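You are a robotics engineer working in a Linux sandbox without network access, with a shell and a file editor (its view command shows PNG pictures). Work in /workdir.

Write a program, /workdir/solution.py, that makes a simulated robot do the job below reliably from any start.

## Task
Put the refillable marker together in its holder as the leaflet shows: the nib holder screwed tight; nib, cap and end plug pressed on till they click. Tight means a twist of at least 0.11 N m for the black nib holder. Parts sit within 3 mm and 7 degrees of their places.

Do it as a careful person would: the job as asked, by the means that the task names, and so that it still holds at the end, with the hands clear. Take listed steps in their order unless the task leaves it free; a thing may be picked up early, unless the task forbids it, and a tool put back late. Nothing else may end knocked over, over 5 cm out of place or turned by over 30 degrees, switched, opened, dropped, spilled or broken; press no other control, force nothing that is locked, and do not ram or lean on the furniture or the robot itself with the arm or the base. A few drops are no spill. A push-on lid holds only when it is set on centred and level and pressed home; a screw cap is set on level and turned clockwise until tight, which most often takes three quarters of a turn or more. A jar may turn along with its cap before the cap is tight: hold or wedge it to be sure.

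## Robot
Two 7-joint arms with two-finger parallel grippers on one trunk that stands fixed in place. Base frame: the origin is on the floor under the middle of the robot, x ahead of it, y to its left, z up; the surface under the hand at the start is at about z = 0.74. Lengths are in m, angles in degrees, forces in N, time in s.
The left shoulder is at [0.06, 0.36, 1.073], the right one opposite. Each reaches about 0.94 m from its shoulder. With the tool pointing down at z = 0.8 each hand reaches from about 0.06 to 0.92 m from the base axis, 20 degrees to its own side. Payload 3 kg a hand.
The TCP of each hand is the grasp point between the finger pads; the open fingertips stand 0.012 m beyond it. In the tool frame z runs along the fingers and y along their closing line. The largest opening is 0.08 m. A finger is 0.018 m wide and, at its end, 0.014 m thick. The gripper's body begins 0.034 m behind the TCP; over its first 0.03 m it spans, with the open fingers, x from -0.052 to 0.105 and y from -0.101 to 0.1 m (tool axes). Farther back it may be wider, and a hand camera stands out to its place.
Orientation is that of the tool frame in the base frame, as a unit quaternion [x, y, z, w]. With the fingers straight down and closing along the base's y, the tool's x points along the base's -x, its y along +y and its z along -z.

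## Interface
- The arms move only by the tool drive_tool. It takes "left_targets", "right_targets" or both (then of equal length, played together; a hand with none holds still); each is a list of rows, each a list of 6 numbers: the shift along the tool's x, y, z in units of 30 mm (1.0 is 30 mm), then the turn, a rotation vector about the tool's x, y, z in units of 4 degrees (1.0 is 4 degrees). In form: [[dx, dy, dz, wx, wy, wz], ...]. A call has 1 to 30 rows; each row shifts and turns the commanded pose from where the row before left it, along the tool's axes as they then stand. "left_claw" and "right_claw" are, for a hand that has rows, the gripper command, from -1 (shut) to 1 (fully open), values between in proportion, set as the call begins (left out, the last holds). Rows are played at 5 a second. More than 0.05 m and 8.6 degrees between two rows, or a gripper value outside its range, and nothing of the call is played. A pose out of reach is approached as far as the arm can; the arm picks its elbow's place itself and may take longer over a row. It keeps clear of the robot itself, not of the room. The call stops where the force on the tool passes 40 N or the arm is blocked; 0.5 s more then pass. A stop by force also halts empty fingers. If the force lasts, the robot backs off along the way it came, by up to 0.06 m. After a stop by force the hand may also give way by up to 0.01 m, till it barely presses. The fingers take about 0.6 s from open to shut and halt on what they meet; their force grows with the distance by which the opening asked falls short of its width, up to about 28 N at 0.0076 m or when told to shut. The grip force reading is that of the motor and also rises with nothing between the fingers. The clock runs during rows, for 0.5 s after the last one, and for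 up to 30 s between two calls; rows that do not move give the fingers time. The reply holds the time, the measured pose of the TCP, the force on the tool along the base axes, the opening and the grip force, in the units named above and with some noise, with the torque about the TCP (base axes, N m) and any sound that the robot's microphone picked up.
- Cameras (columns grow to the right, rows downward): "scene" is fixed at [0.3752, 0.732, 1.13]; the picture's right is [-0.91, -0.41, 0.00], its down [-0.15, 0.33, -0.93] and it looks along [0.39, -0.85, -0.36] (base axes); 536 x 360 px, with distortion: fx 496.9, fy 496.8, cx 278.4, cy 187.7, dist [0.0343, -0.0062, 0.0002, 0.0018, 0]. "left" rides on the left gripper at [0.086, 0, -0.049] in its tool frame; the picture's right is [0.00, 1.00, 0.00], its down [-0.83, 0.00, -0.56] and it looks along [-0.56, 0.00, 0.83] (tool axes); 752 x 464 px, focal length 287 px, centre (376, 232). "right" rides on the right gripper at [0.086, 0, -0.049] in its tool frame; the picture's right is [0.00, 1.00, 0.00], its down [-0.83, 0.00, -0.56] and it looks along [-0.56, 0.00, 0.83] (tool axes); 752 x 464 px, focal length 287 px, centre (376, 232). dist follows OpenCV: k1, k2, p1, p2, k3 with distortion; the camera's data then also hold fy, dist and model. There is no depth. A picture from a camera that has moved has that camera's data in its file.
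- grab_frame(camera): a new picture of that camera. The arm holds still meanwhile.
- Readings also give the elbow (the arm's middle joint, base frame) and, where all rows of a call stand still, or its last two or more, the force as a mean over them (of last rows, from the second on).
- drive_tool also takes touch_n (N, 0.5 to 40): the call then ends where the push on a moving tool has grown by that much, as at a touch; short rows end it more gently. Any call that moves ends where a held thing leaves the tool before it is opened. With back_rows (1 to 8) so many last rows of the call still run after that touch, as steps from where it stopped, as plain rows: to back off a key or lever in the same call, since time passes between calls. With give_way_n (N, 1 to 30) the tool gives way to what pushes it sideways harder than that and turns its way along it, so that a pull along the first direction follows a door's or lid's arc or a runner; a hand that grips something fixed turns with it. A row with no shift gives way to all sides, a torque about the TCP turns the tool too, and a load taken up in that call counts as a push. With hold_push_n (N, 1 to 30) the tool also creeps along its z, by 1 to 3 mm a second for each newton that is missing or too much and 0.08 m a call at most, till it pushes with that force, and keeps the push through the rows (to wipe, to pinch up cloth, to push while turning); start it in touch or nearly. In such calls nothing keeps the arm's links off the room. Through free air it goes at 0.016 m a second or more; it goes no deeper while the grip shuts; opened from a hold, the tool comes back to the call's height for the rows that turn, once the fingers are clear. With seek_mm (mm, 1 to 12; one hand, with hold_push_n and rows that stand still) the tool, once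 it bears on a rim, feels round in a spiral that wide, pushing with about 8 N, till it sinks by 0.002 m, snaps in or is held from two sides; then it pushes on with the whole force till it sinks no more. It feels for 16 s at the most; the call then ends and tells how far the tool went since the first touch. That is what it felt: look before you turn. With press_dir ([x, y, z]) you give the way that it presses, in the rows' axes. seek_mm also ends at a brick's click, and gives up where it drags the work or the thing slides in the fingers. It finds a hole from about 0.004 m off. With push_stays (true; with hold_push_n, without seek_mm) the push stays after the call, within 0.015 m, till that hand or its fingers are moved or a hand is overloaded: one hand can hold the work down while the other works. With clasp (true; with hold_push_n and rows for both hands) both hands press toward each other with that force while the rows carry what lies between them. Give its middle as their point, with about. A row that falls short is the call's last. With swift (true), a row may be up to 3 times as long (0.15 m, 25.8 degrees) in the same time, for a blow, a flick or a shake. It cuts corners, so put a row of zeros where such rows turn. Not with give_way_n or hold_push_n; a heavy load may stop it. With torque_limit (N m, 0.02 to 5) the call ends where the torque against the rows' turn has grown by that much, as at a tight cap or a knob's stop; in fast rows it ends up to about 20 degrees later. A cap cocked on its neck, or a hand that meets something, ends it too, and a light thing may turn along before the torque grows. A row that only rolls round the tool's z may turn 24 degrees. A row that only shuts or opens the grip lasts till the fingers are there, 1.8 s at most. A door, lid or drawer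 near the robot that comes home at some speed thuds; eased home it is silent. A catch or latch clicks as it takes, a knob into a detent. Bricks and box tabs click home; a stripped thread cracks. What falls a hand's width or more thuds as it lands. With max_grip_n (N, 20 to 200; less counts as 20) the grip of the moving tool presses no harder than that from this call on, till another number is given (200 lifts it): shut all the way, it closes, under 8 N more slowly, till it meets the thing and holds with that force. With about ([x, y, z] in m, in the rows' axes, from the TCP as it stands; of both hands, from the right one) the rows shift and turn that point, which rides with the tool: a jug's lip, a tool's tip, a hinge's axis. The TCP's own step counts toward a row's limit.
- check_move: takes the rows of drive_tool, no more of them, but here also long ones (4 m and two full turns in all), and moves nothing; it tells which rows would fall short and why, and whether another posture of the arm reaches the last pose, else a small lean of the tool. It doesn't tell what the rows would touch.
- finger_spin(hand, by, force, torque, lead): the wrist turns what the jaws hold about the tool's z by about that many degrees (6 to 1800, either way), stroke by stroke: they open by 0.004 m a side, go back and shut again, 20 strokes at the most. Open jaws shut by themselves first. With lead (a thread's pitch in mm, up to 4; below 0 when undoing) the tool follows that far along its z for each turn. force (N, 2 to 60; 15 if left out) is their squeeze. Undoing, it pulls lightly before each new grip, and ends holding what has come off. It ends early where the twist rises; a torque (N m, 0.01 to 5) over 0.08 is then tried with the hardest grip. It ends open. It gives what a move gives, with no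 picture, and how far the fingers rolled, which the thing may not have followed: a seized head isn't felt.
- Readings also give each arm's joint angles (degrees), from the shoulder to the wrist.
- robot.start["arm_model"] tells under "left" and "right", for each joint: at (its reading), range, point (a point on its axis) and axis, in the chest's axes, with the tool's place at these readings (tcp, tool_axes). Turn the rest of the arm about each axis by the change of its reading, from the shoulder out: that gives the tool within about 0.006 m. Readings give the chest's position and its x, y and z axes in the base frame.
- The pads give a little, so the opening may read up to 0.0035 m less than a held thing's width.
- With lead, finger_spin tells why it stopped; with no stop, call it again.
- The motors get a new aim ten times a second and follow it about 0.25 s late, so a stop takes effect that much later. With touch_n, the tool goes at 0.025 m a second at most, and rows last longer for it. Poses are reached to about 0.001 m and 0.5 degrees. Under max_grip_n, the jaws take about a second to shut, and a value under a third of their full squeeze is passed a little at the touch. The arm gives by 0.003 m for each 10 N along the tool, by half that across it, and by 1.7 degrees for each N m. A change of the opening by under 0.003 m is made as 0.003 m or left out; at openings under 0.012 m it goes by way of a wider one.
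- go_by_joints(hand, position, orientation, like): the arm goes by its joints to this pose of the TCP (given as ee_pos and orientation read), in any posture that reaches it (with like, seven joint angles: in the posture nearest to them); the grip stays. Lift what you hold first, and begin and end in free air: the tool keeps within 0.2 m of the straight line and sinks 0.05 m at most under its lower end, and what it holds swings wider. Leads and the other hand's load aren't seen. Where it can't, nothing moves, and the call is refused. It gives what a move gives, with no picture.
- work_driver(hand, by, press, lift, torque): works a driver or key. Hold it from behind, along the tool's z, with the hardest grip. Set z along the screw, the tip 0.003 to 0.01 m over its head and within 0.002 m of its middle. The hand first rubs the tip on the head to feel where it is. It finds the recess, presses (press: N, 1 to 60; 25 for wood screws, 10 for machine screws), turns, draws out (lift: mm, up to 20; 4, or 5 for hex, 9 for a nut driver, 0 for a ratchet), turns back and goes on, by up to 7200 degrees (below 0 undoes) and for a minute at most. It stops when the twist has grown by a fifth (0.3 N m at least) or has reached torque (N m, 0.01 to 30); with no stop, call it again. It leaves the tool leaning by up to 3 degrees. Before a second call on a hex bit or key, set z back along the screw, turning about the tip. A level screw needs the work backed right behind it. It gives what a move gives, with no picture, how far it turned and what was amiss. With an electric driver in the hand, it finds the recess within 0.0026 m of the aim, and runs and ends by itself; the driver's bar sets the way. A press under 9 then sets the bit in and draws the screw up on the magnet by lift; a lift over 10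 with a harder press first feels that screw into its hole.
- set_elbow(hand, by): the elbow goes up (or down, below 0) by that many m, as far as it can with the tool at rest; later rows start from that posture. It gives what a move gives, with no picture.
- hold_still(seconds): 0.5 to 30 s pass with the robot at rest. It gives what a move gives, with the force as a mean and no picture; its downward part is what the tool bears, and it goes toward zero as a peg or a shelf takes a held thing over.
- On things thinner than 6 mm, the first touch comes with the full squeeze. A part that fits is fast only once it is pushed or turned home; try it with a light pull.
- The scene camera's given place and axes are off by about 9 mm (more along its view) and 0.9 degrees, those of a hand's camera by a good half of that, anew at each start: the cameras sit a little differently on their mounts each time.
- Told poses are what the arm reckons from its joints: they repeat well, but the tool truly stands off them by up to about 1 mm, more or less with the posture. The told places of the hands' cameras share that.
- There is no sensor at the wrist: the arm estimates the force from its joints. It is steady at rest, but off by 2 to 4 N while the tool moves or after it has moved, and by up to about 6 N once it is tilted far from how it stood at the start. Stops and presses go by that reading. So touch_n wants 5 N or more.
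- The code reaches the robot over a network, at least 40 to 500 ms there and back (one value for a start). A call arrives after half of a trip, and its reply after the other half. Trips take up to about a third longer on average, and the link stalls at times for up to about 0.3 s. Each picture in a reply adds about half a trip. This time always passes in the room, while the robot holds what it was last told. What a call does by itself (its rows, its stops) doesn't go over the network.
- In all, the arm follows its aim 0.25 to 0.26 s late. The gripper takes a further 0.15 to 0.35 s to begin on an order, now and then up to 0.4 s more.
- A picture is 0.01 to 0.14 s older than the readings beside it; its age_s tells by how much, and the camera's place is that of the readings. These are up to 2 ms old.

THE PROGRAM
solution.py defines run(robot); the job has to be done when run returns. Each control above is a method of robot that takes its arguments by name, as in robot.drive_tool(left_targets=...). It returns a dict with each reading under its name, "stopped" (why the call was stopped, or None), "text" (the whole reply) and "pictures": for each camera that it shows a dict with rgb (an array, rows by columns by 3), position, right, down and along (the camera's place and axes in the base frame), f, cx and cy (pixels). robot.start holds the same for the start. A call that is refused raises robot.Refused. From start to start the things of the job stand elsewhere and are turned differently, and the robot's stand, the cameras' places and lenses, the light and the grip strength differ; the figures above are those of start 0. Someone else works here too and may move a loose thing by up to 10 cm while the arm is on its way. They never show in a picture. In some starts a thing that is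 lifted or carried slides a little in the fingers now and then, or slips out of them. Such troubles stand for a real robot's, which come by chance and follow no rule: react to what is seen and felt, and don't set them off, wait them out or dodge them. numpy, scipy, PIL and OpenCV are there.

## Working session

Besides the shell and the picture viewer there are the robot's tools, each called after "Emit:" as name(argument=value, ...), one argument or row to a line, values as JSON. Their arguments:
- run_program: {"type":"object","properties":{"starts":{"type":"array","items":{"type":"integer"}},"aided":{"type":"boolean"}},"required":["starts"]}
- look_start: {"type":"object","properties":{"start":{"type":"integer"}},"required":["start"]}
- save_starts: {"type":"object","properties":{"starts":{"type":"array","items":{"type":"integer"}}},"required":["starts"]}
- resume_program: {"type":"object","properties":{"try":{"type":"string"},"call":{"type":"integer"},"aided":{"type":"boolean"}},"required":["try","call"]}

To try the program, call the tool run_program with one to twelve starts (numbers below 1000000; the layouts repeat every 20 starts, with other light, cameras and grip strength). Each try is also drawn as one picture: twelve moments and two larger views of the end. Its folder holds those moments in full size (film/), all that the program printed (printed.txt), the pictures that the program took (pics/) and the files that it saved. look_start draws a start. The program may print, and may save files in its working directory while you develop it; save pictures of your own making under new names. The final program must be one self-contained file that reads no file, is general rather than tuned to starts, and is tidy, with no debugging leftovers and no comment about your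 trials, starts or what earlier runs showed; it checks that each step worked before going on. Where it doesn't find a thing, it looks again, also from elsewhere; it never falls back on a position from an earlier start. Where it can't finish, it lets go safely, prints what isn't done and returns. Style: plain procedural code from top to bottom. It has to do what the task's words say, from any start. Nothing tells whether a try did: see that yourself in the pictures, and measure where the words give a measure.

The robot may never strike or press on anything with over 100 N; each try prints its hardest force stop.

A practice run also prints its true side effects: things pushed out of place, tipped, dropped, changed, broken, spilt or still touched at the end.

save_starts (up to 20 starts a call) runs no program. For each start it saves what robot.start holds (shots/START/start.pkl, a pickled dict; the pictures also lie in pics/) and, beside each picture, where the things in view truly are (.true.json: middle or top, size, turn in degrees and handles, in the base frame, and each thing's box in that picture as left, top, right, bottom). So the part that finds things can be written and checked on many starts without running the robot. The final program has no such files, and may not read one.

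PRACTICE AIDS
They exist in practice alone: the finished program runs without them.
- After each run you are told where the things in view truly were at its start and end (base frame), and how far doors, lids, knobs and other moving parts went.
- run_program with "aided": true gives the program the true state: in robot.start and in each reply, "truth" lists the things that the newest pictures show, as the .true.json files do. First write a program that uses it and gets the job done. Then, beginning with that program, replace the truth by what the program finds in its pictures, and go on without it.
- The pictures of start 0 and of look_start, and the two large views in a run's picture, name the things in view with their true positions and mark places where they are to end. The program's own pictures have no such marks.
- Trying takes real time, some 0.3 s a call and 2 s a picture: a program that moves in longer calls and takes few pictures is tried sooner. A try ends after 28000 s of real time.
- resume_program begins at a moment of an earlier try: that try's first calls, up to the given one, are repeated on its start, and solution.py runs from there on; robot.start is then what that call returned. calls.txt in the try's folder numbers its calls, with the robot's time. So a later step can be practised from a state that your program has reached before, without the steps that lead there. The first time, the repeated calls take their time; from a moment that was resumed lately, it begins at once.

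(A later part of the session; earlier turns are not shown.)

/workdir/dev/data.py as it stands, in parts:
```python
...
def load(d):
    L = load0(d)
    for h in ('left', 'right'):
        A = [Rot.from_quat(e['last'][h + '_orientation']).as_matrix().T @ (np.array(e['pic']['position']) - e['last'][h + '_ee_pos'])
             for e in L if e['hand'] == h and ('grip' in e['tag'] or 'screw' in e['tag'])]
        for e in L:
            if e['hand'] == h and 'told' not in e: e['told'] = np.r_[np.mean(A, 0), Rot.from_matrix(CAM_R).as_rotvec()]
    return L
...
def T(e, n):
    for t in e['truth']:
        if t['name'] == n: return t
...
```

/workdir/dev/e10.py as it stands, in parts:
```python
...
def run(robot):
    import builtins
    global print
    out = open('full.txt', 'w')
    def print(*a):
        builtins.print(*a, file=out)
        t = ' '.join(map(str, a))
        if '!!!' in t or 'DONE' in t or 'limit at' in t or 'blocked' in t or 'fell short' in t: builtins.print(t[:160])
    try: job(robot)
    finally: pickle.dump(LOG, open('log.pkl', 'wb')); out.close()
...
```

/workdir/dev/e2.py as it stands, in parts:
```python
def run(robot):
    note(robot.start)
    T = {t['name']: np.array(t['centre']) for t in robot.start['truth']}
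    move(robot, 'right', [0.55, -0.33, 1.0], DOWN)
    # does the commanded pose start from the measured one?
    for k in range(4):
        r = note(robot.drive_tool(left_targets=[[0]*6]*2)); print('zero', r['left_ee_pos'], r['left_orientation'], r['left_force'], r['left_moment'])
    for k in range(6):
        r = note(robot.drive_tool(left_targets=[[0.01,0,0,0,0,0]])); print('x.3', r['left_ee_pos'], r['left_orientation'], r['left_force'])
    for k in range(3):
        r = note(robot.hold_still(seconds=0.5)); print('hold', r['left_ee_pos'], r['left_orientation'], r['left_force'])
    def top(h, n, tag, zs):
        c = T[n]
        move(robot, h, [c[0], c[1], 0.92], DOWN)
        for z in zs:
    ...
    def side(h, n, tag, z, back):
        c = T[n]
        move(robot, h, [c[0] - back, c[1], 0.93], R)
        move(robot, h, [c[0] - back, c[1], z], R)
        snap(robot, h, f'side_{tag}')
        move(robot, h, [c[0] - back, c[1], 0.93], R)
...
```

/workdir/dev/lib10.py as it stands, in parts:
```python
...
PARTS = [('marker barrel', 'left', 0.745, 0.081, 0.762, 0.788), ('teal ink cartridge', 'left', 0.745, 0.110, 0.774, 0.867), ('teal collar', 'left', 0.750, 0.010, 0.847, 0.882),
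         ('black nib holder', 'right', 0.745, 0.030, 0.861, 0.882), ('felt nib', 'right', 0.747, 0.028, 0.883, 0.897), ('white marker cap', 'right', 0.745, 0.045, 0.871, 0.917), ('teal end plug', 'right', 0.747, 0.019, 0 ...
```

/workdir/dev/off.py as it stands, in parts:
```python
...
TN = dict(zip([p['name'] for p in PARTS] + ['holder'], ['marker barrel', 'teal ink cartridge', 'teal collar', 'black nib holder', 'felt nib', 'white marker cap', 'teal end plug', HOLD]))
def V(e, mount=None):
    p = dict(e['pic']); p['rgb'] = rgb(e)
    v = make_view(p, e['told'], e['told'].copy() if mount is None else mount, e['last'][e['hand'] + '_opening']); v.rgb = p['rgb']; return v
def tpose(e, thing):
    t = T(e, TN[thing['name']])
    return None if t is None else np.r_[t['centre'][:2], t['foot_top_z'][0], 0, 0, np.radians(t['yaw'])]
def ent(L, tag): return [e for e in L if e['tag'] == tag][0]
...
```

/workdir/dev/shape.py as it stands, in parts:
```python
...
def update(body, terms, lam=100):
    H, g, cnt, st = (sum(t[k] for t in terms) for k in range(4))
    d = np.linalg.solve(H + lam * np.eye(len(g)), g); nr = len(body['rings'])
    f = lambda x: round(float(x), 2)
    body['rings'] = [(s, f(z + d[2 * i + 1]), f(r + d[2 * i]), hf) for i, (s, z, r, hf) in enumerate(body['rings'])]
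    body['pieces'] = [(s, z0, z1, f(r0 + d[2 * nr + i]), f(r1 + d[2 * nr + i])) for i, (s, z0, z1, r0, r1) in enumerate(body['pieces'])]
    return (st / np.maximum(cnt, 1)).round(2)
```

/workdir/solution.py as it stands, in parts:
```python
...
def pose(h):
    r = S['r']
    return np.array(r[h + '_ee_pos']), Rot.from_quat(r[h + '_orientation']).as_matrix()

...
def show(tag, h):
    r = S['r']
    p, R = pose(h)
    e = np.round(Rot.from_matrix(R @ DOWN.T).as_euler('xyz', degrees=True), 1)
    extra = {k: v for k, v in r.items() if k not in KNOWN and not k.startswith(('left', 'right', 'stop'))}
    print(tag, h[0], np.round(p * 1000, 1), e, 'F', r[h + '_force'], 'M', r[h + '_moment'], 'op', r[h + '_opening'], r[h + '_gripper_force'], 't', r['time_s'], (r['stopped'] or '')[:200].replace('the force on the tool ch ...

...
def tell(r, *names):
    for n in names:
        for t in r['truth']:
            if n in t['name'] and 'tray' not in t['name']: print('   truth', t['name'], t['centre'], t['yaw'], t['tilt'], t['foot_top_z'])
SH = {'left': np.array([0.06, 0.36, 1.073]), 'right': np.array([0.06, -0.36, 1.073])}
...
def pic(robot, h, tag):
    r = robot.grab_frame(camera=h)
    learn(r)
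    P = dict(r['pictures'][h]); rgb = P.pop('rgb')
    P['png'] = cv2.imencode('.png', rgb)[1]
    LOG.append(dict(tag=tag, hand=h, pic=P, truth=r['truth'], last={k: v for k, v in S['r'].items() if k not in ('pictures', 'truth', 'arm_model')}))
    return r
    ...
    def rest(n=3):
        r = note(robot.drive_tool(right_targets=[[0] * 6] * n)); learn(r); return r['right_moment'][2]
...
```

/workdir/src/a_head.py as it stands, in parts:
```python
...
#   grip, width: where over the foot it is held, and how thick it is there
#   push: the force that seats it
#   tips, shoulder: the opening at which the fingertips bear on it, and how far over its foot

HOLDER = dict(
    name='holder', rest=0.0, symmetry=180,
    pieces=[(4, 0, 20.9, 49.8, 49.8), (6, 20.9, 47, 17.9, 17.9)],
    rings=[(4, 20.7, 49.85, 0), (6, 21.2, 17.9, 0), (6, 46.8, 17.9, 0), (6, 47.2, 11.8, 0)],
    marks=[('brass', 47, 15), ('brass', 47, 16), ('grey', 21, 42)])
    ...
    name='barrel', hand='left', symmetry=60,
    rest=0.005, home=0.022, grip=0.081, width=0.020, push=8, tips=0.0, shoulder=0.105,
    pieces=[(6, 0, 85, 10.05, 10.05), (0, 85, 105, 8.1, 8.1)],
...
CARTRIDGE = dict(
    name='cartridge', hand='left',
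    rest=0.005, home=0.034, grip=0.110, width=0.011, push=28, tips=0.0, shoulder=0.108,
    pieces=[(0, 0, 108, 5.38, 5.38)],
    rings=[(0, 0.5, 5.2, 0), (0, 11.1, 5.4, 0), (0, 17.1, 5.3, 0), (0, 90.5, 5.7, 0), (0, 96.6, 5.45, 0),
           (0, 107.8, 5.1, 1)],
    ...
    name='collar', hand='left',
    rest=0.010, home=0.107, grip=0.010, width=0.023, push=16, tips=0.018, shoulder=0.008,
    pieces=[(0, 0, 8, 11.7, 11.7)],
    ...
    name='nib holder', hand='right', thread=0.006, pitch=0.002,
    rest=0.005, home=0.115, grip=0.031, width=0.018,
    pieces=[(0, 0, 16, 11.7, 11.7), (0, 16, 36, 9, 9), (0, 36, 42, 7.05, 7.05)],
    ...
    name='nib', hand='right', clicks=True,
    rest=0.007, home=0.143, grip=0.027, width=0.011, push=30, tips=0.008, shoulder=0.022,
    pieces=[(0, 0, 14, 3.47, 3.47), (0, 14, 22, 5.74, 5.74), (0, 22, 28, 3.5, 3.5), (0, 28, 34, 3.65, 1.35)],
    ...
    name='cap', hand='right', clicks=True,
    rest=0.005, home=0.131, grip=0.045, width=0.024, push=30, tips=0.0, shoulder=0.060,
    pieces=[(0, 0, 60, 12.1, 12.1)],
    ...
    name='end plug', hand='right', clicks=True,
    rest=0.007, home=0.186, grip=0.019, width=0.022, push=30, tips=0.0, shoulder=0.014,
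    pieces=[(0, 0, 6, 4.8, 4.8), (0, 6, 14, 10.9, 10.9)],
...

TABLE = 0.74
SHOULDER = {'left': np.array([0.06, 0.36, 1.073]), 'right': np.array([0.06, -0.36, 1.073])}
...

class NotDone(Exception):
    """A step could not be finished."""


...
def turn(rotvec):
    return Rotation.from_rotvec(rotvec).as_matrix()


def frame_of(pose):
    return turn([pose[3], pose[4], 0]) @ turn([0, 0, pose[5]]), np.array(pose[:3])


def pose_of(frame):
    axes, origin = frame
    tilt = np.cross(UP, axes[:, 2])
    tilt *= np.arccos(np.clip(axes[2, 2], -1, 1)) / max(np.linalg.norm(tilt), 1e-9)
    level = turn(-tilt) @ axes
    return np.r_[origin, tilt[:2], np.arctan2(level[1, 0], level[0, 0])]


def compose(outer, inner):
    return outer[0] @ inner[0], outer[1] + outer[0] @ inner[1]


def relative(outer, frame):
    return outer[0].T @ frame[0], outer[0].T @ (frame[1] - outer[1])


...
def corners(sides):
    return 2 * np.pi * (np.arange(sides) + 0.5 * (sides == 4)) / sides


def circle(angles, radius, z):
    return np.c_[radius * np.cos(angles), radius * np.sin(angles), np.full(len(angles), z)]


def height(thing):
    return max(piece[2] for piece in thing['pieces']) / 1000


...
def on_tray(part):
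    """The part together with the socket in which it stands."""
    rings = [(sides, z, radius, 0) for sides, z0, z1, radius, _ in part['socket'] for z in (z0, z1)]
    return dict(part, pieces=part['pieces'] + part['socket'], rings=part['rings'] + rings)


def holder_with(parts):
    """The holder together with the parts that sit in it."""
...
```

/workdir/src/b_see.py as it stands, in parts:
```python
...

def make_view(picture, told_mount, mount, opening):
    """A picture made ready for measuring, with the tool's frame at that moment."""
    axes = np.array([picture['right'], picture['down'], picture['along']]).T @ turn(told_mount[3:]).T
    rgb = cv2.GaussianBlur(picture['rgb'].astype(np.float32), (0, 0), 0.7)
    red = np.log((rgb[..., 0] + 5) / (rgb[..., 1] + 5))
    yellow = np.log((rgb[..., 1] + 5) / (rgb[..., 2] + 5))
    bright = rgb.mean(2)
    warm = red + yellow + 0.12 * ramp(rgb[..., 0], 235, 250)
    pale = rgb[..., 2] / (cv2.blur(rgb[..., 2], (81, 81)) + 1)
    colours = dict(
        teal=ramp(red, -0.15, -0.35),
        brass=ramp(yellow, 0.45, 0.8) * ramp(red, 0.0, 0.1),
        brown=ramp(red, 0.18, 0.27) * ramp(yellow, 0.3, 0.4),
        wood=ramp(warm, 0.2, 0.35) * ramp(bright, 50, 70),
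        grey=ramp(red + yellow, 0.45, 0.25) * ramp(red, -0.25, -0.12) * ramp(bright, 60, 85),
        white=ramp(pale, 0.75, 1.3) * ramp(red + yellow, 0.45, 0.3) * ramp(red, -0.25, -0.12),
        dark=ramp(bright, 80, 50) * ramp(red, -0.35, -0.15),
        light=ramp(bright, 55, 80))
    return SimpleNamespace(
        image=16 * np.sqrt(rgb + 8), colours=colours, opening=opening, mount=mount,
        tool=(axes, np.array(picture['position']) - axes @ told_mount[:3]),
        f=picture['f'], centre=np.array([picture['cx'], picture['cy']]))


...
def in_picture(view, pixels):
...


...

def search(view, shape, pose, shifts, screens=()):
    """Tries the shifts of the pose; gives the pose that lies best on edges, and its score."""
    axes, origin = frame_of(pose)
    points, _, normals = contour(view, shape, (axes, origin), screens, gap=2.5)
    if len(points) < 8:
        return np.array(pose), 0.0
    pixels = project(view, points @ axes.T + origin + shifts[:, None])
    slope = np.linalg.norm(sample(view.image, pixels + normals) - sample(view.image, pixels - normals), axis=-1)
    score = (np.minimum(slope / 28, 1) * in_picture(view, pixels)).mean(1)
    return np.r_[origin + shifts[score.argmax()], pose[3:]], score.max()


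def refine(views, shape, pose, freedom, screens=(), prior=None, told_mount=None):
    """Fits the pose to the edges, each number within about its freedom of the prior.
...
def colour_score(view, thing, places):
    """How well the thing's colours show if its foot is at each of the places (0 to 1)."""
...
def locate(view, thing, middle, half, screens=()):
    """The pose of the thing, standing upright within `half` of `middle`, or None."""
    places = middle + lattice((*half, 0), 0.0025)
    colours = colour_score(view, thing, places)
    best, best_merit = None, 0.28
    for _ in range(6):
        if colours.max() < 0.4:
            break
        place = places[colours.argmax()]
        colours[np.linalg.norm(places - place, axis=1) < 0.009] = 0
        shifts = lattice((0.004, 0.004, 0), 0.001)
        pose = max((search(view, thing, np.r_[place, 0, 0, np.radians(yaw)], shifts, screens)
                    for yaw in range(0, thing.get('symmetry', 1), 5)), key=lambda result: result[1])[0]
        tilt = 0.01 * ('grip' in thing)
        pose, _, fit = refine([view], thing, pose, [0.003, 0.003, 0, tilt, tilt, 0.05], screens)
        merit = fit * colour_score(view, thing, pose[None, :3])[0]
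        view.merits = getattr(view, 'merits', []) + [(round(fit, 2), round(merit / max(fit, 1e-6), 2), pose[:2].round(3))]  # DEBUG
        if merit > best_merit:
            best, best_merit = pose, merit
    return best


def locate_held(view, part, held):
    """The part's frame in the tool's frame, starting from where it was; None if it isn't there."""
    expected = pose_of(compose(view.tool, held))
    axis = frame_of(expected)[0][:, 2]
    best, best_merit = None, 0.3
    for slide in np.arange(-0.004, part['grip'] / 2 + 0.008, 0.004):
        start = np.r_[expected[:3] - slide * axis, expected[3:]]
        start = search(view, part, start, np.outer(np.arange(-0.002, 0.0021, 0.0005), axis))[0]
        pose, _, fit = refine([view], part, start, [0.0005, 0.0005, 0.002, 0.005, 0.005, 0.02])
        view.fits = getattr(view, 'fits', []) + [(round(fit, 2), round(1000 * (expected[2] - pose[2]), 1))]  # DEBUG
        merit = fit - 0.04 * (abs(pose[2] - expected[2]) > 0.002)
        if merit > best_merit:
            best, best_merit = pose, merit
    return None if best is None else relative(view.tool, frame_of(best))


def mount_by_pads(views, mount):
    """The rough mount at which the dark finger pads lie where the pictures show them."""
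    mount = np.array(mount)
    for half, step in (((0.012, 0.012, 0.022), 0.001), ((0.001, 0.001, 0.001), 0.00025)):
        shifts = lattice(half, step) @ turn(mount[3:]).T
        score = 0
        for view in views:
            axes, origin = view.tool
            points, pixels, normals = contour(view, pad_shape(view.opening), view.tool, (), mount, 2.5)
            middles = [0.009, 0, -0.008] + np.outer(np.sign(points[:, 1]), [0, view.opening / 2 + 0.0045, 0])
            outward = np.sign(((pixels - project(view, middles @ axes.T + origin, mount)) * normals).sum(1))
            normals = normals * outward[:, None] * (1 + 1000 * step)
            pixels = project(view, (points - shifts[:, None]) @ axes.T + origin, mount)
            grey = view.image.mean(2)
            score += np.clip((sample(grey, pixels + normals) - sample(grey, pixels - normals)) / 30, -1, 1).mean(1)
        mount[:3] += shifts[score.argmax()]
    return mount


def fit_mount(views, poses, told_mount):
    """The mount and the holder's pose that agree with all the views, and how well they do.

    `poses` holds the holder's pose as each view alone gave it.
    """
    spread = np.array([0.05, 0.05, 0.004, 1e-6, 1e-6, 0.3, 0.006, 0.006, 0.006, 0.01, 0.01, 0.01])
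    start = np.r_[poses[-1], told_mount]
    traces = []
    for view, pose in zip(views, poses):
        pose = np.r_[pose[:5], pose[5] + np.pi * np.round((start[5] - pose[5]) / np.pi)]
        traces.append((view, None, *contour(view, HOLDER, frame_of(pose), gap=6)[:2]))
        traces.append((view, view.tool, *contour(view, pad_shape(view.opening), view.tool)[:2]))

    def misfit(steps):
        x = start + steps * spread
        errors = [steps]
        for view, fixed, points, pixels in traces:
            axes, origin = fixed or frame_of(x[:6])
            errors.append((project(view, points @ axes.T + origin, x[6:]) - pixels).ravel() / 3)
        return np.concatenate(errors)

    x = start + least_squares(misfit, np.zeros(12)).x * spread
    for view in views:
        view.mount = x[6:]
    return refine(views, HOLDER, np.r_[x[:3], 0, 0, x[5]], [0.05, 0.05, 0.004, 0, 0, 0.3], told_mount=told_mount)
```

```bash
cd /workdir; python3 - <<'E'
s=open('src/b_see.py').read()
s=s.replace("def search(view, shape, pose, shifts, screens=()):","def search(view, shape, pose, shifts, screens=(), weights=1.0):")
s=s.replace("score = (np.minimum(slope / 28, 1) * in_picture(view, pixels)).mean(1)","score = weights * (np.minimum(slope / 28, 1) * in_picture(view, pixels)).mean(1)")
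s=s.replace("""        pose = max((search(view, thing, np.r_[place, 0, 0, np.radians(yaw)], shifts, screens)
""","""        weights = np.sqrt(colour_score(view, thing, place + shifts))
        pose = max((search(view, thing, np.r_[place, 0, 0, np.radians(yaw)], shifts, screens, weights)
""")
open('src/b_see.py','w').write(s)
E
python3 dev/t6.py 2>&1 | grep -v 'pre \|above err' | cut -c1-300
cat > dev/t8.py <<'E'
from off import *
M = pickle.load(open('dev/mounts2.pkl', 'rb'))
St = {}
def C(e, n): t = T(e, n); return np.array(t['centre'], float), t
for d in sorted(glob.glob('runs/011_*')):
    L = load(d)
    for k, th in enumerate(PARTS):
        n = TN[th['name']]; m, hp = M[d, th['hand']]
        sv = [e for e in L if e['tag'] == 'survey' and e['hand'] == th['hand']][0]
        off = hp[:3] - tpose(sv, HOLDER)[:3]
        S = St.setdefault(th['name'], {})
        e = ent(L, n + ':pre'); v = V(e, m); t = tpose(e, th)
        p, _, q = refine([v], on_tray(th), np.r_[t[:2] + off[:2], hp[2] + th['rest'], 0, 0, t[5]], [0.002, 0.002, 0, 0.01, 0.01, 0.05])
        g = V(ent(L, n + ':grip'), m)
        held = relative(g.tool, frame_of(np.r_[g.tool[1][:2], p[2], 0, 0, p[5]]))
        up0 = g.tool[1][2] - tpose(ent(L, n + ':grip'), th)[2]
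        for tag in ('lift', 'high', 'over'):
            e = ent(L, n + ':' + tag); v = V(e, m); t0 = time.time()
            h2 = locate_held(v, th, held); t = tpose(e, th)
            if t is None: continue
            if h2 is None: print('miss', d, n, tag, v.fits); continue
            w = pose_of(compose(v.tool, h2))
            err = (w - t)[:3] * 1000 - off * 1000
            slid = (v.tool[1][2] - t[2] - up0) * 1000
            if abs(err[2]) > 2.5 or slid > 2: print(d[-3:], n, tag, 'slid %.0f' % slid, 'err', err.round(1), v.fits)
            S.setdefault('err', []).append(np.r_[err, np.degrees(w[3:5])]); S.setdefault('q', []).append([max(f for f, _ in v.fits), time.time() - t0])
            S.setdefault('xy', []).append((w[:2] - v.tool[1][:2]) * 1000)
        v = V(ent(L, n + ':rel'), m)
        # empty hand: same tool-relative place, nothing held (picture after the next part's approach)
        if k not in (2, 6):
            v = V(ent(L, TN[PARTS[k + 1]['name']] + ':above'), m); h2 = locate_held(v, th, held); S.setdefault('empty q', []).append(max(f for f, _ in v.fits))
for n, S in St.items():
    print(n)
    for k, a in S.items(): a = np.array(a); print('   ', k, 'min', a.min(0).round(2), 'med', np.median(a, 0).round(2), 'max', a.max(0).round(2))
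E
python3 dev/t8.py 2>&1 | sed 's/np.float64//g' | cut -c1-330
```

```text
barrel
    survey merit min 0.4 med 0.7 max 0.81
    above merit min 0.5 med 0.68 max 0.76
    yaw err min [-4.33 -2.46] med [-0.65 -0.56] max [3.1  2.32]
cartridge
    survey merit min 0.6 med 0.85 max 0.93
    above merit min 0.5 med 0.76 max 0.81
collar
    survey merit min 0.43 med 0.84 max 0.95
    above merit min 0.62 med 0.89 max 0.97
nib holder
    survey merit min 0.48 med 0.65 max 0.78
    above merit min 0.6 med 0.74 max 0.84
nib
    survey merit min 0.49 med 0.65 max 0.82
    above merit min 0.39 med 0.61 max 0.71
cap
    survey merit min 0.63 med 0.74 max 0.79
    above merit min 0.57 med 0.71 max 0.81
end plug
    survey merit min 0.65 med 0.82 max 0.92
    above merit min 0.59 med 0.76 max 0.85
101 marker barrel over slid 2 err [0.4 0.1 0.7] [(0.75, (-1.7)), (0.86, (1.3)), (0.88, (2.1)), (0.65, (5.7)), (0.62, (12.7)), (0.63, (13.0)), (0.52, (18.2)), (0.48, (23.4)), (0.47, (28.3)), (0.44, (29.9)), (0.38, (33.7)), (0.33, (38.9)), (0.32, (41.9)), (0.31, (47.1))]
104 marker barrel lift slid 32 err [-0.   0.4  0.5] [(0.3, (-1.7)), (0.32, (2.2)), (0.36, (5.7)), (0.38, (9.7)), (0.42, (14.3)), (0.46, (17.8)), (0.52, (20.9)), (0.55, (24.3)), (0.72, (31.4)), (0.72, (31.5)), (0.62, (33.2)), (0.49, (38.4)), (0.44, (41.9)), (0.4, (46.0))]
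104 marker barrel high slid 32 err [ 0.3 -0.2  0.2] [(0.41, (-1.9)), (0.42, (1.6)), (0.43, (5.9)), (0.49, (7.9)), (0.46, (12.2)), (0.49, (18.6)), (0.56, (22.9)), (0.56, (24.9)), (0.75, (30.8)), (0.79, (31.5)), (0.73, (33.3)), (0.61, (38.4)), (0.58, (41.0)), (0.5, (45.6))]
104 marker barrel over slid 32 err [-0.6  0.   0.7] [(0.4, (-3.2)), (0.38, (1.9)), (0.4, (5.6)), (0.45, (9.3)), (0.46, (13.4)), (0.48, (17.9)), (0.52, (21.3)), (0.52, (24.3)), (0.65, (30.8)), (0.72, (31.4)), (0.67, (33.2)), (0.55, (38.4)), (0.52, (40.9)), (0.45, (44.4))]
106 marker barrel over slid 3 err [ 0.3  0.4 -0.4] [(0.57, (-2.3)), (0.86, (2.9)), (0.86, (2.9)), (0.56, (9.0)), (0.54, (11.1)), (0.47, (14.8)), (0.45, (18.2)), (0.43, (23.8)), (0.39, (25.7)), (0.37, (30.5)), (0.33, (33.6)), (0.29, (37.7)), (0.26, (41.9)), (0.24, (46.1))]
barrel
    err min [-1.12 -1.26 -1.18 -1.04 -1.13] med [ 0.05 -0.16  0.1   0.    0.  ] max [1.62 1.35 1.32 0.71 0.76]
    q min [0.59 0.15] med [0.82 0.16] max [0.93 0.19]
    xy min [-0.98 -0.87] med [0.16 0.06] max [1.01 0.8 ]
    empty q min 0.06 med 0.14 max 0.2
cartridge
    err min [-1.48 -0.98 -1.53 -0.64 -0.82] med [-0.03 -0.2  -0.16  0.    0.  ] max [1.59 1.15 2.15 0.97 1.21]
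    q min [0.42 0.16] med [0.8  0.16] max [0.91 0.17]
    xy min [-1.65 -1.35] med [ 0.05 -0.18] max [0.94 0.7 ]
    empty q min 0.12 med 0.15 max 0.18
collar
    err min [-1.88 -0.94 -0.53 -0.89 -0.91] med [-0.13 -0.09  0.4   0.    0.  ] max [0.92 0.82 1.42 0.75 1.47]
    q min [0.51 0.04] med [0.83 0.04] max [0.92 0.04]
    xy min [-0.12 -0.2 ] med [ 0.06 -0.01] max [0.3  0.29]
nib holder
    err min [-1.38 -1.15 -0.88 -1.4  -1.13] med [0.07 0.22 0.09 0.   0.  ] max [1.42 1.1  1.43 0.61 1.13]
    q min [0.64 0.06] med [0.75 0.07] max [0.85 0.08]
    xy min [-0.35 -0.34] med [0.09 0.01] max [0.59 0.42]
    empty q min 0.07 med 0.13 max 0.22
nib
    err min [-1.68 -1.08 -0.43 -1.13 -0.54] med [ 0.03 -0.18  0.81  0.    0.  ] max [1.25 0.79 1.62 0.66 1.43]
    q min [0.56 0.06] med [0.7  0.07] max [0.83 0.07]
    xy min [-0.23 -0.19] med [-0.01 -0.02] max [0.25 0.35]
    empty q min 0.12 med 0.16 max 0.29
cap
    err min [-1.83 -0.85 -0.54 -0.72 -1.13] med [0.04 0.03 0.2  0.   0.  ] max [1.74 0.71 0.88 1.05 0.75]
    q min [0.42 0.07] med [0.67 0.08] max [0.85 0.09]
    xy min [-0.47 -0.4 ] med [0.03 0.06] max [0.66 0.55]
    empty q min 0.12 med 0.18 max 0.21
end plug
    err min [-2.05 -0.92 -1.66 -0.55 -1.22] med [-0.12  0.1  -0.55  0.    0.  ] max [1.1  0.99 0.98 1.12 1.01]
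    q min [0.52 0.04] med [0.78 0.04] max [0.86 0.05]
    xy min [-0.38 -0.31] med [-0.  0.] max [0.31 0.16]
```

```bash
cd /workdir; python3 - <<'E'
s=open('src/b_see.py').read()
a=s.index("def locate_held"); b=s.index("def mount_by_pads")
s=s[:a]+'''def locate_along(view, part, pose, lowest, highest, screens=()):
    """The part's pose if it is at `pose` or shifted along its own axis within the bounds, or None."""
    axis = frame_of(pose)[0][:, 2]
    best, _, merit = refine([view], part, pose, [0.0005, 0.0005, 0.0003, 0.005, 0.005, 0.02], screens)
    view.fits = [(round(merit, 2), 0)]  # DEBUG
    merit += 0.04
    for shift in np.arange(lowest, highest + 0.001, 0.004):
        shifts = np.outer(np.arange(-0.002, 0.0021, 0.0005), axis)
        start = search(view, part, np.r_[pose[:3] + shift * axis, pose[3:]], shifts, screens)[0]
        shifted, _, fit = refine([view], part, start, [0.0005, 0.0005, 0.002, 0.005, 0.005, 0.02], screens)
        view.fits.append((round(fit, 2), round(1000 * float(shifted[2] - pose[2]), 1)))  # DEBUG
        if fit > merit:
            best, merit = shifted, fit
    return best if merit > 0.36 else None


'''+s[b:]
open('src/b_see.py','w').write(s)
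E
cat > src/c_move.py <<'E'

# ---------------------------------------------------------------------------------------------
# Moving. A hand keeps its last reading, its camera's mount and the poses of what it has seen.

def make_hand(robot, name):
    hand = SimpleNamespace(robot=robot, name=name, side=np.array([1, 1 if name == 'left' else -1, 1]),
                           level=TABLE, seen={}, held=None, clicked=False)
    take_reading(hand, robot.start)
    picture = robot.start['pictures'][name]
    axes, origin = relative((hand.axes, hand.place), picture_frame(picture))
    hand.told_mount = hand.mount = np.r_[origin, Rotation.from_matrix(axes).as_rotvec()]
    return hand


def take_reading(hand, reply):
    hand.place = np.array(reply[hand.name + '_ee_pos'])
    hand.axes = Rotation.from_quat(reply[hand.name + '_orientation']).as_matrix()
    hand.push = reply[hand.name + '_force'][2]
    hand.twist = reply[hand.name + '_moment'][2]
    hand.opening = reply[hand.name + '_opening']
    hand.clicked |= 'snap' in str(reply.get('heard'))


def drive(hand, rows, **options):
    """Plays the rows; tells whether they ran to their end."""
    reply = hand.robot.drive_tool(**{hand.name + '_targets': rows}, **options)
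    take_reading(hand, reply)
    return not reply['stopped']


def set_opening(hand, opening, force=200):
    drive(hand, [[0] * 6], max_grip_n=force, **{hand.name + '_claw': opening / 0.04 - 1})


def move(hand, place, axes=None, step=0.03, **options):
    """Moves the tool in a straight line; tells whether it went all the way."""
    shift = place - hand.place
    rotvec = np.zeros(3) if axes is None else Rotation.from_matrix(hand.axes.T @ axes).as_rotvec()
    count = 1 + int(max(np.linalg.norm(shift) / step, np.degrees(np.linalg.norm(rotvec)) / 7))
    rows = [(np.r_[shift @ hand.axes @ turn(rotvec * k / count) / 0.03, np.degrees(rotvec) / 4] / count).tolist()
            for k in range(count)]
    return all(drive(hand, rows[first:first + 30], **options) for first in range(0, count, 30))


def settle(hand, place, axes):
    """Takes out what the last move left short."""
    for _ in range(5):
        if np.all(np.abs(hand.place - place) < [0.0003, 0.0003, 0.001]):
            break
        move(hand, place, axes)


def travel(hand, place, axes, floor):
    """Goes to the pose through free air; any long way is made no lower than `floor`."""
    legs = [(place, axes)]
    if np.linalg.norm((place - hand.place)[:2]) > 0.005 or np.abs(axes - hand.axes).max() > 0.15:
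        if place[2] < floor:
            legs.insert(0, (np.r_[place[:2], floor], axes))
        if hand.place[2] < floor:
            legs.insert(0, (np.r_[hand.place[:2], floor], hand.axes))
    for leg in legs:
        if not move(hand, *leg):
            raise NotDone(f'the {hand.name} arm was stopped on its way')


def press(hand, goal, limit):
    """Pushes down toward the goal and a little past it, until a click or a force of `limit`."""
    for _ in range(40):
        way = goal - hand.place
        if hand.clicked or hand.push > limit or way[2] > 0.005:
            break
        shift = np.r_[0.7 * np.clip(way[:2], -0.001, 0.001), np.clip(way[2] + 0.002, -0.02, -0.002)]
        if not move(hand, hand.place + shift, step=0.004, touch_n=max(limit, 12)):
            break


def let_go(hand):
    """Eases the push, opens the fingers and lifts them off."""
    move(hand, hand.place + UP * SPRING * max(0, hand.push - 2))
    set_opening(hand, WIDE)
    hand.held = None
    move(hand, hand.place + 0.04 * UP)


def park(hand):
    travel(hand, PARKING * hand.side, DOWN, TABLE + height(holder_with(PARTS)) + 0.035)


def tool_axes(yaw, lean):
    """The tool pointing down, turned by `yaw`, with its fingers swung forward by `lean`."""
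    return turn([0, 0, yaw]) @ turn([0, -lean, 0]) @ DOWN


def bearing(hand, place):
    x, y, _ = place[:3] - SHOULDER * hand.side
    return np.arctan2(y, x)


def lean_to_reach(hand, place, yaw):
    """The least lean that leaves the arm some bend; never so slight that it tips a gripped part."""
    for lean in np.radians([0, *range(11, 36)]):
        along = tool_axes(yaw, lean)[:, 2]
        wrist = place - 0.207 * along - SHOULDER * hand.side
        if np.hypot(wrist @ along, np.linalg.norm(np.cross(wrist, along)) - 0.088) < 0.71:
            break
    return lean


def nearest_turn(angle, period, wanted):
    """Of the angles that are whole periods from `angle`, the one nearest to `wanted`."""
    return angle + period * np.round((wanted - angle) / period)

E
cat > src/d_job.py <<'E'

# ---------------------------------------------------------------------------------------------
# Finding things. `done` lists the parts that are in the holder.

def look(hand):
    picture = hand.robot.grab_frame(camera=hand.name)['pictures'][hand.name]
    hand.view = make_view(picture, hand.told_mount, hand.mount, hand.opening)


def spot(hand, thing):
    """Seeks the thing in the last picture, first where it was, then all over the table."""
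    screens = [] if hand.held is None else [(hand.part['pieces'], compose(hand.view.tool, hand.held))]
    areas = [(BENCH_MIDDLE, BENCH_HALF)]
    if thing['name'] in hand.seen:
        areas.insert(0, (hand.seen.pop(thing['name'])[:2], (0.01, 0.01)))
    for middle, half in areas:
        pose = locate(hand.view, thing, np.r_[middle, hand.level + thing['rest']], half, screens)
        if pose is not None:
            hand.seen[thing['name']] = pose
            return pose
    return None


def find(hand, thing, floor):
    """The thing's pose as last seen, or else as it shows from one of the lookouts."""
    for x, y, z, yaw in LOOKOUTS:
        if thing['name'] not in hand.seen:
            travel(hand, np.array([x, y, z]) * hand.side, tool_axes(np.radians(yaw) * hand.side[1], 0), floor)
            look(hand)
            spot(hand, thing)
    if thing['name'] not in hand.seen:
        raise NotDone(f"the {thing['name']} was not found")
    return hand.seen[thing['name']]


def calibrate(hand):
    """Finds how the camera truly sits, from the finger pads and the holder seen from several sides."""
    set_opening(hand, 0.08)
    for _ in range(3):
        look(hand)
        hand.mount = mount_by_pads([hand.view], hand.told_mount)
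        hand.seen.clear()
        poses, views = [find(hand, HOLDER, free_level(hand, []))], [hand.view]
        for swing, lean, z in ((0, 0, 0.21), (45, 11, 0.16), (-45, 11, 0.16), (0, 25, 0.18)):
            place = poses[-1][:3] + z * UP
            yaw = bearing(hand, place) + np.radians(swing)
            lean = max(np.radians(lean), lean_to_reach(hand, place, yaw))
            travel(hand, place, tool_axes(yaw, lean), free_level(hand, []))
            look(hand)
            if spot(hand, HOLDER) is not None:
                poses.append(hand.seen['holder'])
                views.append(hand.view)
        holder, mount, fit = fit_mount(views, poses, hand.told_mount)
        if len(views) > 3 and fit > 0.7:
            hand.mount, hand.level, hand.seen['holder'] = mount, holder[2], holder
            return
    raise NotDone(f'the {hand.name} camera gave no steady picture of the holder')


def survey(hand, done):
    """Finds the holder and this hand's parts."""
    hand.seen.clear()
    find(hand, holder_with(done), free_level(hand, done))
    for part in PARTS:
        if part['hand'] == hand.name:
            spot(hand, on_tray(part))


def free_level(hand, done):
    """The height at which the hand, with what it holds, passes over everything."""
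    top = hand.level + max(height(holder_with(done)), CARTRIDGE['rest'] + height(CARTRIDGE))
    return top + 0.025 + (0.015 if hand.held is None else -(hand.axes @ hand.held[1])[2])


def still_held(hand):
    """Takes a picture and measures how the part sits in the fingers; tells whether it is there."""
    look(hand)
    part = hand.part
    pose = locate_along(hand.view, part, pose_of(compose(hand.view.tool, hand.held)), -height(part) / 2, 0.008)
    if hand.opening < 0.004:
        hand.held = None
    elif pose is not None:
        hand.held = relative(hand.view.tool, frame_of(pose))
    return hand.held is not None


# ---------------------------------------------------------------------------------------------
# Taking a part from its tray.

def choose_grip(hand, part, done):
    """The yaw and lean for taking the part: within reach, with the gripper clear of the rest."""
    pose, holder = hand.seen[part['name']], hand.seen['holder']
    others = [(other, hand.seen[other['name']]) for other in PARTS
              if other is not part and other not in done and other['name'] in hand.seen]
    points = np.vstack([place[:3] + circle(corners(8), r0, z) / 1000
                        for thing, place in [*others, (holder_with(done), holder)]
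                        for _, z0, z1, r0, _ in thing['pieces'] for z in np.linspace(z0, z1, 8)])
    carry = free_level(hand, done) + part['grip'] - 0.01
    far_lean = lean_to_reach(hand, np.r_[holder[:2], carry], bearing(hand, holder) + np.radians(30))
    period = np.radians(part.get('symmetry', 10))
    middle = nearest_turn(pose[5], period, bearing(hand, pose) / 2)
    choices = []
    for yaw in middle + period * np.arange(-6, 7):
        if abs(yaw - bearing(hand, pose)) < np.radians(70):
            lean = max(far_lean, lean_to_reach(hand, np.r_[pose[:2], carry], yaw))
            local = (points - grip_place(part, pose, lean)) @ tool_axes(yaw, lean)
            room = min(np.maximum(low - local, local - high).max(1).min() for low, high in GRIPPER_BOXES)
            choices.append((min(room, 0.005) - 0.005 * lean - 0.001 * abs(yaw - middle), yaw, lean))
    return max(choices)[1:]


def grip_place(part, pose, lean):
    return pose[:3] + UP * (part['grip'] + 0.009 * np.sin(lean))


def pick_up(hand, part, done):
    """Takes the part from where it stands, looking again at each stage in case it was moved."""
    shape = on_tray(part)
    for _ in range(8):
        set_opening(hand, WIDE)
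        floor = free_level(hand, done)
        expected = find(hand, shape, floor)
        yaw, lean = choose_grip(hand, part, done)
        travel(hand, grip_place(part, expected, lean) + 0.06 * UP, tool_axes(yaw, lean), floor)
        look(hand)
        above = spot(hand, shape)
        if above is None or np.linalg.norm(above[:2] - expected[:2]) > 0.004:
            continue
        if 'symmetry' in part:
            yaw = nearest_turn(above[5], np.radians(part['symmetry']), yaw)
        arrived = move(hand, grip_place(part, above, lean), tool_axes(yaw, lean), step=0.005, touch_n=10)
        look(hand)
        pose, _, fit = refine([hand.view], shape, above, [0.002, 0.002, 0, 0.01, 0.01, 0.05])
        if not arrived or fit < 0.42 or np.linalg.norm(pose[:2] - above[:2]) > 0.0025:
            move(hand, hand.place + 0.06 * UP)
            continue
        yaw += (pose[5] - above[5]) * ('symmetry' in part)
        settle(hand, grip_place(part, pose, lean), tool_axes(yaw, lean))
        set_opening(hand, 0)
        if abs(hand.opening - part['width']) > 0.003:
            let_go(hand)
            continue
        hand.part, hand.taken_from, hand.yaw, hand.lean = part, pose, yaw, lean
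        hand.held = relative((hand.axes, hand.place), frame_of(np.r_[hand.place[:2], pose[2], 0, 0, yaw]))
        move(hand, hand.place + 0.04 * UP, step=0.012)
        if still_held(hand):
            return
    raise NotDone(f"the {part['name']} could not be picked up")


def put_back(hand, done):
    """Stands the held part where it was taken from."""
    place, axes = aim(hand, hand.taken_from[:3], hand.taken_from[5])
    travel(hand, place + 0.03 * UP, axes, free_level(hand, done))
    settle(hand, place + 0.03 * UP, axes)
    move(hand, place - 0.002 * UP, axes, step=0.005, touch_n=6)
    let_go(hand)


# ---------------------------------------------------------------------------------------------
# Putting a part into the marker.

def aim(hand, foot, part_yaw):
    """The tool's pose that has the held part's foot at `foot`."""
    yaw = bearing(hand, foot)
    if 'symmetry' in hand.part:
        ahead = pose_of((tool_axes(0, hand.lean) @ hand.held[0], foot))[5]
        yaw = nearest_turn(part_yaw - ahead, np.radians(hand.part['symmetry']), yaw)
    hand.yaw, axes = yaw, tool_axes(yaw, hand.lean)
    return foot - axes @ hand.held[1], axes


def line_up(hand, done, nudge):
    """Brings the held part to just over the marker, on its axis; tells whether it is still held."""
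    marker = holder_with(done)
    gap = 0.025
    for _ in range(8):
        offset = np.r_[nudge, height(marker) + gap]
        holder = find(hand, marker, free_level(hand, done))
        place, axes = aim(hand, holder[:3] + offset, holder[5])
        travel(hand, place, axes, free_level(hand, done))
        if not still_held(hand):
            return False
        holder = spot(hand, marker)
        if holder is not None:
            corrected, axes = aim(hand, holder[:3] + offset, holder[5])
            steady = np.linalg.norm(corrected - place) < 0.003
            if steady and gap < 0.01:
                settle(hand, corrected, axes)
                return True
            gap = 0.008 if steady else 0.025
    raise NotDone(f"the {hand.part['name']} could not be lined up with the holder")


def lower_in(hand, part, done):
    """Lowers the part into its seat and pushes; if it does not enter, lifts it and tells so."""
    start, axes = hand.place, hand.axes
    rim = hand.level + height(holder_with(done))
    seat = hand.level + part['home'] + part.get('thread', 0)
    goal = start + UP * (seat - compose((axes, start), hand.held)[1][2])
    hand.clicked = False
    move(hand, goal - 0.002 * UP, step=0.005, touch_n=6)
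    press(hand, goal, 7)
    if hand.place[2] - goal[2] < rim - seat - 0.0015:
        press(hand, goal, part['push'])
        if hand.place[2] - goal[2] < part['entered']:
            return True
    move(hand, start, axes, step=0.005)
    return False


def screw_tight(hand, part):
    """Turns the part clockwise, stroke by stroke, until two strokes running end against a firm twist."""
    middle, swing = bearing(hand, hand.place), np.radians(30 if hand.lean else 50)
    lowest = hand.level + part['home'] + part['grip']
    place = hand.seen['holder'][:3] + UP * (part['home'] + part['thread'])
    place = grip_place(part, place, hand.lean)
    firm = 0
    set_opening(hand, part['width'] + 0.01)
    for _ in range(30):
        stroke = np.radians(25) if firm else 2 * swing
        move(hand, place, tool_axes(middle + swing, hand.lean))
        set_opening(hand, 0, TURNING_GRIP)
        place[2] = max(lowest, place[2] - part['pitch'] * stroke / (2 * np.pi))
        move(hand, place, tool_axes(middle + swing - stroke, hand.lean))
        twist = hand.twist
        set_opening(hand, part['width'] + 0.01)
        drive(hand, [[0] * 6] * 2)
        firm = firm + 1 if twist - hand.twist > TIGHT else 0
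        if firm == 2:
            return
    raise NotDone(f"the {part['name']} did not come tight")


def standing_proud(hand, part, done):
    """How far the part stands over its seat, as a new picture shows it; None if it isn't there."""
    look(hand)
    holder = spot(hand, holder_with(done + [part]))
    if holder is None:
        return None
    marker = holder_with(done)
    home = np.r_[holder[:3] + part['home'] * UP, holder[3:]]
    pose = locate_along(hand.view, part, home, 0, height(marker) - part['home'], [(marker['pieces'], frame_of(holder))])
    return None if pose is None else pose[2] - home[2]


def press_with_fingertips(hand, part, proud):
    holder = hand.seen['holder']
    axes = tool_axes(bearing(hand, holder), hand.lean)
    goal = holder[:3] + UP * (part['home'] + part['shoulder']) - axes @ [0.007 * (hand.lean > 0), 0, 0.012]
    above = goal + UP * (proud + height(part) - part['shoulder'] + 0.008)
    move(hand, np.r_[hand.place[:2], max(hand.place[2], above[2])])
    move(hand, above, axes)
    set_opening(hand, part['tips'])
    settle(hand, above, axes)
    move(hand, goal - 0.002 * UP, step=0.005, touch_n=6)
    press(hand, goal, part['push'] + 4)
    let_go(hand)


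def fit_part(hand, part, done):
    """Takes the part, puts it into the marker, and sees that it is home."""
    for nudge in NUDGES:
        if hand.held is None:
            pick_up(hand, part, done)
        if line_up(hand, done, nudge) and lower_in(hand, part, done):
            break
    else:
        raise NotDone(f"the {part['name']} did not go into its seat")
    if 'thread' in part:
        hand.held = None
        screw_tight(hand, part)
    let_go(hand)
    for tries_left in (2, 1, 0):
        proud = standing_proud(hand, part, done)
        if proud is not None and proud < 0.002 and (hand.clicked or not part.get('clicks')):
            return
        if proud is not None and tries_left and 'tips' in part:
            press_with_fingertips(hand, part, proud)
    raise NotDone(f"the {part['name']} is not home")


def run(robot):
    left, right = make_hand(robot, 'left'), make_hand(robot, 'right')
    hand, done = right, []
    try:
        park(left)
        calibrate(right)
        park(right)
        hand = left
        calibrate(left)
        for hand in (left, right):
            survey(hand, done)
            for part in PARTS:
                if part['hand'] == hand.name:
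                    fit_part(hand, part, done)
                    done.append(part)
            park(hand)
        print('The marker is put together.')
    except (NotDone, robot.Refused) as trouble:
        print(f'Stopped: {trouble}. Not fitted:', ', '.join(part['name'] for part in PARTS[len(done):]) or 'nothing')
        try:
            if hand.held is not None:
                put_back(hand, done)
            park(hand)
        except (NotDone, robot.Refused) as trouble:
            print(f'The hand could not be taken clear: {trouble}.')
E
python3 - <<'E'
s=open('/workdir/src/a_head.py').read()
a=s.index("TABLE = 0.74"); b=s.index("class NotDone")
s=s[:a]+'''# Boxes (low corner, high corner) round the gripper's body and its open fingers, in tool axes.
GRIPPER_BOXES = np.array([[(-0.055, -0.105, -0.3), (0.11, 0.105, -0.034)], [(-0.012, -0.05, -0.034), (0.012, 0.05, 0.012)]])

# Places are given for the left hand, and mirrored for the right one. A lookout is x, y, z, yaw.
SHOULDER = np.array([0.06, 0.36, 1.073])
PARKING = np.array([0.50, 0.36, 1.02])
LOOKOUTS = [(0.60, 0.12, 1.03, 0), (0.62, 0.26, 1.03, 10), (0.60, 0.0, 1.03, -30), (0.48, 0.14, 1.03, 0)]
BENCH_MIDDLE, BENCH_HALF = (0.66, 0.0), (0.22, 0.45)
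TABLE = 0.74

WIDE = 0.052         # opening with which the fingers pass round a part
SPRING = 0.0005      # m that the arm's aim lies beyond the tool for each N of push
TURNING_GRIP = 26    # N; the fingers slip on the nib holder before the holder turns along
TIGHT = 0.14         # N m; the 0.11 asked for, and the reading's noise
NUDGES = np.array([(0, 0), (0, 0), (1, 0), (-1, 0), (0, 1), (0, -1)]) * 0.0015

DOWN = np.diag([-1.0, 1.0, -1.0])
UP = np.array([0.0, 0.0, 1.0])


'''+s[b:]
for name, val in (("push=8, tips=0.0, shoulder=0.105", "0.004"), ("push=28, tips=0.0, shoulder=0.108", "0.080"), ("push=16, tips=0.018, shoulder=0.008", "0.017"), ("push=30, tips=0.008, shoulder=0.022", "0.006"), ("push=30, tips=0.0, shoulder=0.060", "0.010"), ("push=30, tips=0.0, shoulder=0.014", "0.003")):
    assert name in s
    s=s.replace(name, name.replace(", tips", ", entered=%s, tips" % val))
s=s.replace("grip=0.031, width=0.018,","grip=0.031, width=0.018, push=8, entered=0.003,")
s=s.replace("#   push: the force that seats it\n","#   push: the force that seats it\n#   entered: how near it must come to its seat before it may be let go\n")
open('/workdir/src/a_head.py','w').write(s)
s=open('/workdir/src/b_see.py').read()
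s=s.replace('''def make_view(''','''def picture_frame(picture):
    return np.array([picture['right'], picture['down'], picture['along']]).T, np.array(picture['position'])


def make_view(''',1)
s=s.replace("""    axes = np.array([picture['right'], picture['down'], picture['along']]).T @ turn(told_mount[3:]).T
""","""    axes, eye = picture_frame(picture)
    axes = axes @ turn(told_mount[3:]).T
""").replace("tool=(axes, np.array(picture['position']) - axes @ told_mount[:3]),","tool=(axes, eye - axes @ told_mount[:3]),")
open('/workdir/src/b_see.py','w').write(s)
E
cat > dev/tail.py <<'E'


# ---- debug tail
import pickle, time, traceback, functools
_LOG, _OUT, _STACK, _T = [], [], [], {}
def _say(*a): _OUT.append('  ' * len(_STACK) + ' '.join(str(x) for x in a))
def _fmt(x):
    if isinstance(x, dict): return x.get('name', '?')
    if isinstance(x, SimpleNamespace): return getattr(x, 'name', 'v')[0]
    if isinstance(x, np.ndarray) and x.shape == (6,): return '%s %s' % ((x[:3] * 1000).round(1).tolist(), np.degrees(x[3:]).round(1).tolist())
    if isinstance(x, np.ndarray) and x.ndim == 1: return str((x * 1000).round(1).tolist())
    if isinstance(x, (float, np.floating)): return '%.4f' % x
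    if isinstance(x, tuple): return '(' + ', '.join(_fmt(y) for y in x) + ')'
    if isinstance(x, (list, np.ndarray)): return '..'
    return str(x)
def _wrap(name):
    f = globals()[name]
    @functools.wraps(f)
    def g(*a, **k):
        _say('>', name, *[_fmt(x) for x in a]); _STACK.append(name); _T[name] = _T.get(name, 0) + 1
        try: r = f(*a, **k)
        finally: _STACK.pop()
        if r is not None or name in ('spot', 'standing_proud', 'locate_along'):
            v = a[0] if hasattr(a[0], 'image') else getattr(a[0], 'view', None) if isinstance(a[0], SimpleNamespace) else None
            extra = ''
            if name == 'spot': extra = sorted([(float(x), float(y)) for x, y, _ in getattr(v, 'merits', [])], key=lambda m: -m[0] * m[1])[:2]; v.merits = []
            if name == 'locate_along': extra = [(float(x), y) for x, y in v.fits[:1] + sorted(v.fits[1:])[::-1][:2]]
            _say('<', name, _fmt(r), extra)
        return r
    globals()[name] = g
for _n in 'calibrate survey fit_part pick_up line_up lower_in screw_tight standing_proud press_with_fingertips put_back let_go press spot locate_along choose_grip fit_mount still_held settle'.split() + globals().get('_MORE', []):
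    if _n in globals(): _wrap(_n)
_look = look
def look(hand):
    _look(hand); _LOG[-1].update(told=hand.told_mount, mount=hand.mount, level=hand.level, held=hand.held, seen=dict(hand.seen), part=getattr(hand, 'part', {}).get('name'))
class _Proxy:
    def __init__(s, robot): s.r = robot; s.start = robot.start; s.Refused = robot.Refused; s.last = robot.start; s.n = 0; s.prev = {}
    def truth(s, r):
        out = ''
        for t in r.get('truth', []):
            if 'tray' in t['name'] or 'leaflet' in t['name']: continue
            k = (*t['centre'][:2], t['foot_top_z'][0], t['tilt'])
            if t['name'] in s.prev and np.abs(np.subtract(k, s.prev[t['name']])).max() > 0.0005: out += ' {%s %d %d %d t%d}' % (t['name'].split()[-1], *[round(1000 * x) for x in k[:3]], k[3])
            s.prev[t['name']] = k
        return out
    def drive_tool(s, **k):
        r = s.last = s.r.drive_tool(**k); s.n += 1; h = 'left' if 'left_targets' in k else 'right'
        e = np.round(Rotation.from_matrix(Rotation.from_quat(r[h + '_orientation']).as_matrix() @ DOWN.T).as_euler('xyz', degrees=True), 1)
        _say(s.n, 't%.0f' % r['time_s'], h[0], np.round(np.array(r[h + '_ee_pos']) * 1000, 1).tolist(), e.tolist(), 'F', r[h + '_force'], 'Mz', r[h + '_moment'][2], 'op', r[h + '_opening'], r[h + '_gripper_force'],
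             ('STOP ' + r['stopped'].replace('the force on the tool changed by as much as was asked', 'TOUCH')[:90].split(';')[0]) if r['stopped'] else '', r.get('heard') or '', s.truth(r))
        return r
    def grab_frame(s, camera):
        r = s.r.grab_frame(camera=camera); s.n += 1
        P = dict(r['pictures'][camera]); P['png'] = cv2.imencode('.png', P.pop('rgb'))[1]
        _LOG.append(dict(tag='%d:%s' % (s.n, '/'.join(_STACK)), n=s.n, hand=camera, pic=P, truth=r.get('truth', []), last={k: v for k, v in s.last.items() if k not in ('pictures', 'truth', 'arm_model')}))
        _say(s.n, 'picture', s.truth(r))
        return r
    def __getattr__(s, name):
        def call(**k):
            r = s.last = getattr(s.r, name)(**k); s.n += 1; _say(s.n, name, k, r.get('stopped'), s.truth(r)); return r
        return call
_run = run
def run(robot):
    try: _run(_Proxy(robot))
    except Exception: print(traceback.format_exc()[-600:])
    finally:
        print({k: v for k, v in _T.items() if k in ('pick_up', 'choose_grip', 'lower_in', 'press_with_fingertips', 'fit_mount', 'still_held') and v != dict(pick_up=7, choose_grip=7, lower_in=7, fit_mount=2, still_held=21).get(k)})
        open('full.txt', 'w').write('\n'.join(_OUT) + '\n'); pickle.dump(_LOG, open('log.pkl', 'wb'))
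E
cat > dev/build.sh <<'E'
#!/bin/sh
cd /workdir
if [ "$1" = clean ]; then cat src/[a-e]_*.py | grep -v '# DEBUG' > solution.py; else cat src/[a-e]_*.py $1 dev/tail.py > solution.py; fi
python3 -m pyflakes solution.py 2>/dev/null; python3 -c "import ast;ast.parse(open('solution.py').read())"; wc -l solution.py
E
chmod +x dev/build.sh; dev/build.sh
```

```text
945 solution.py
```

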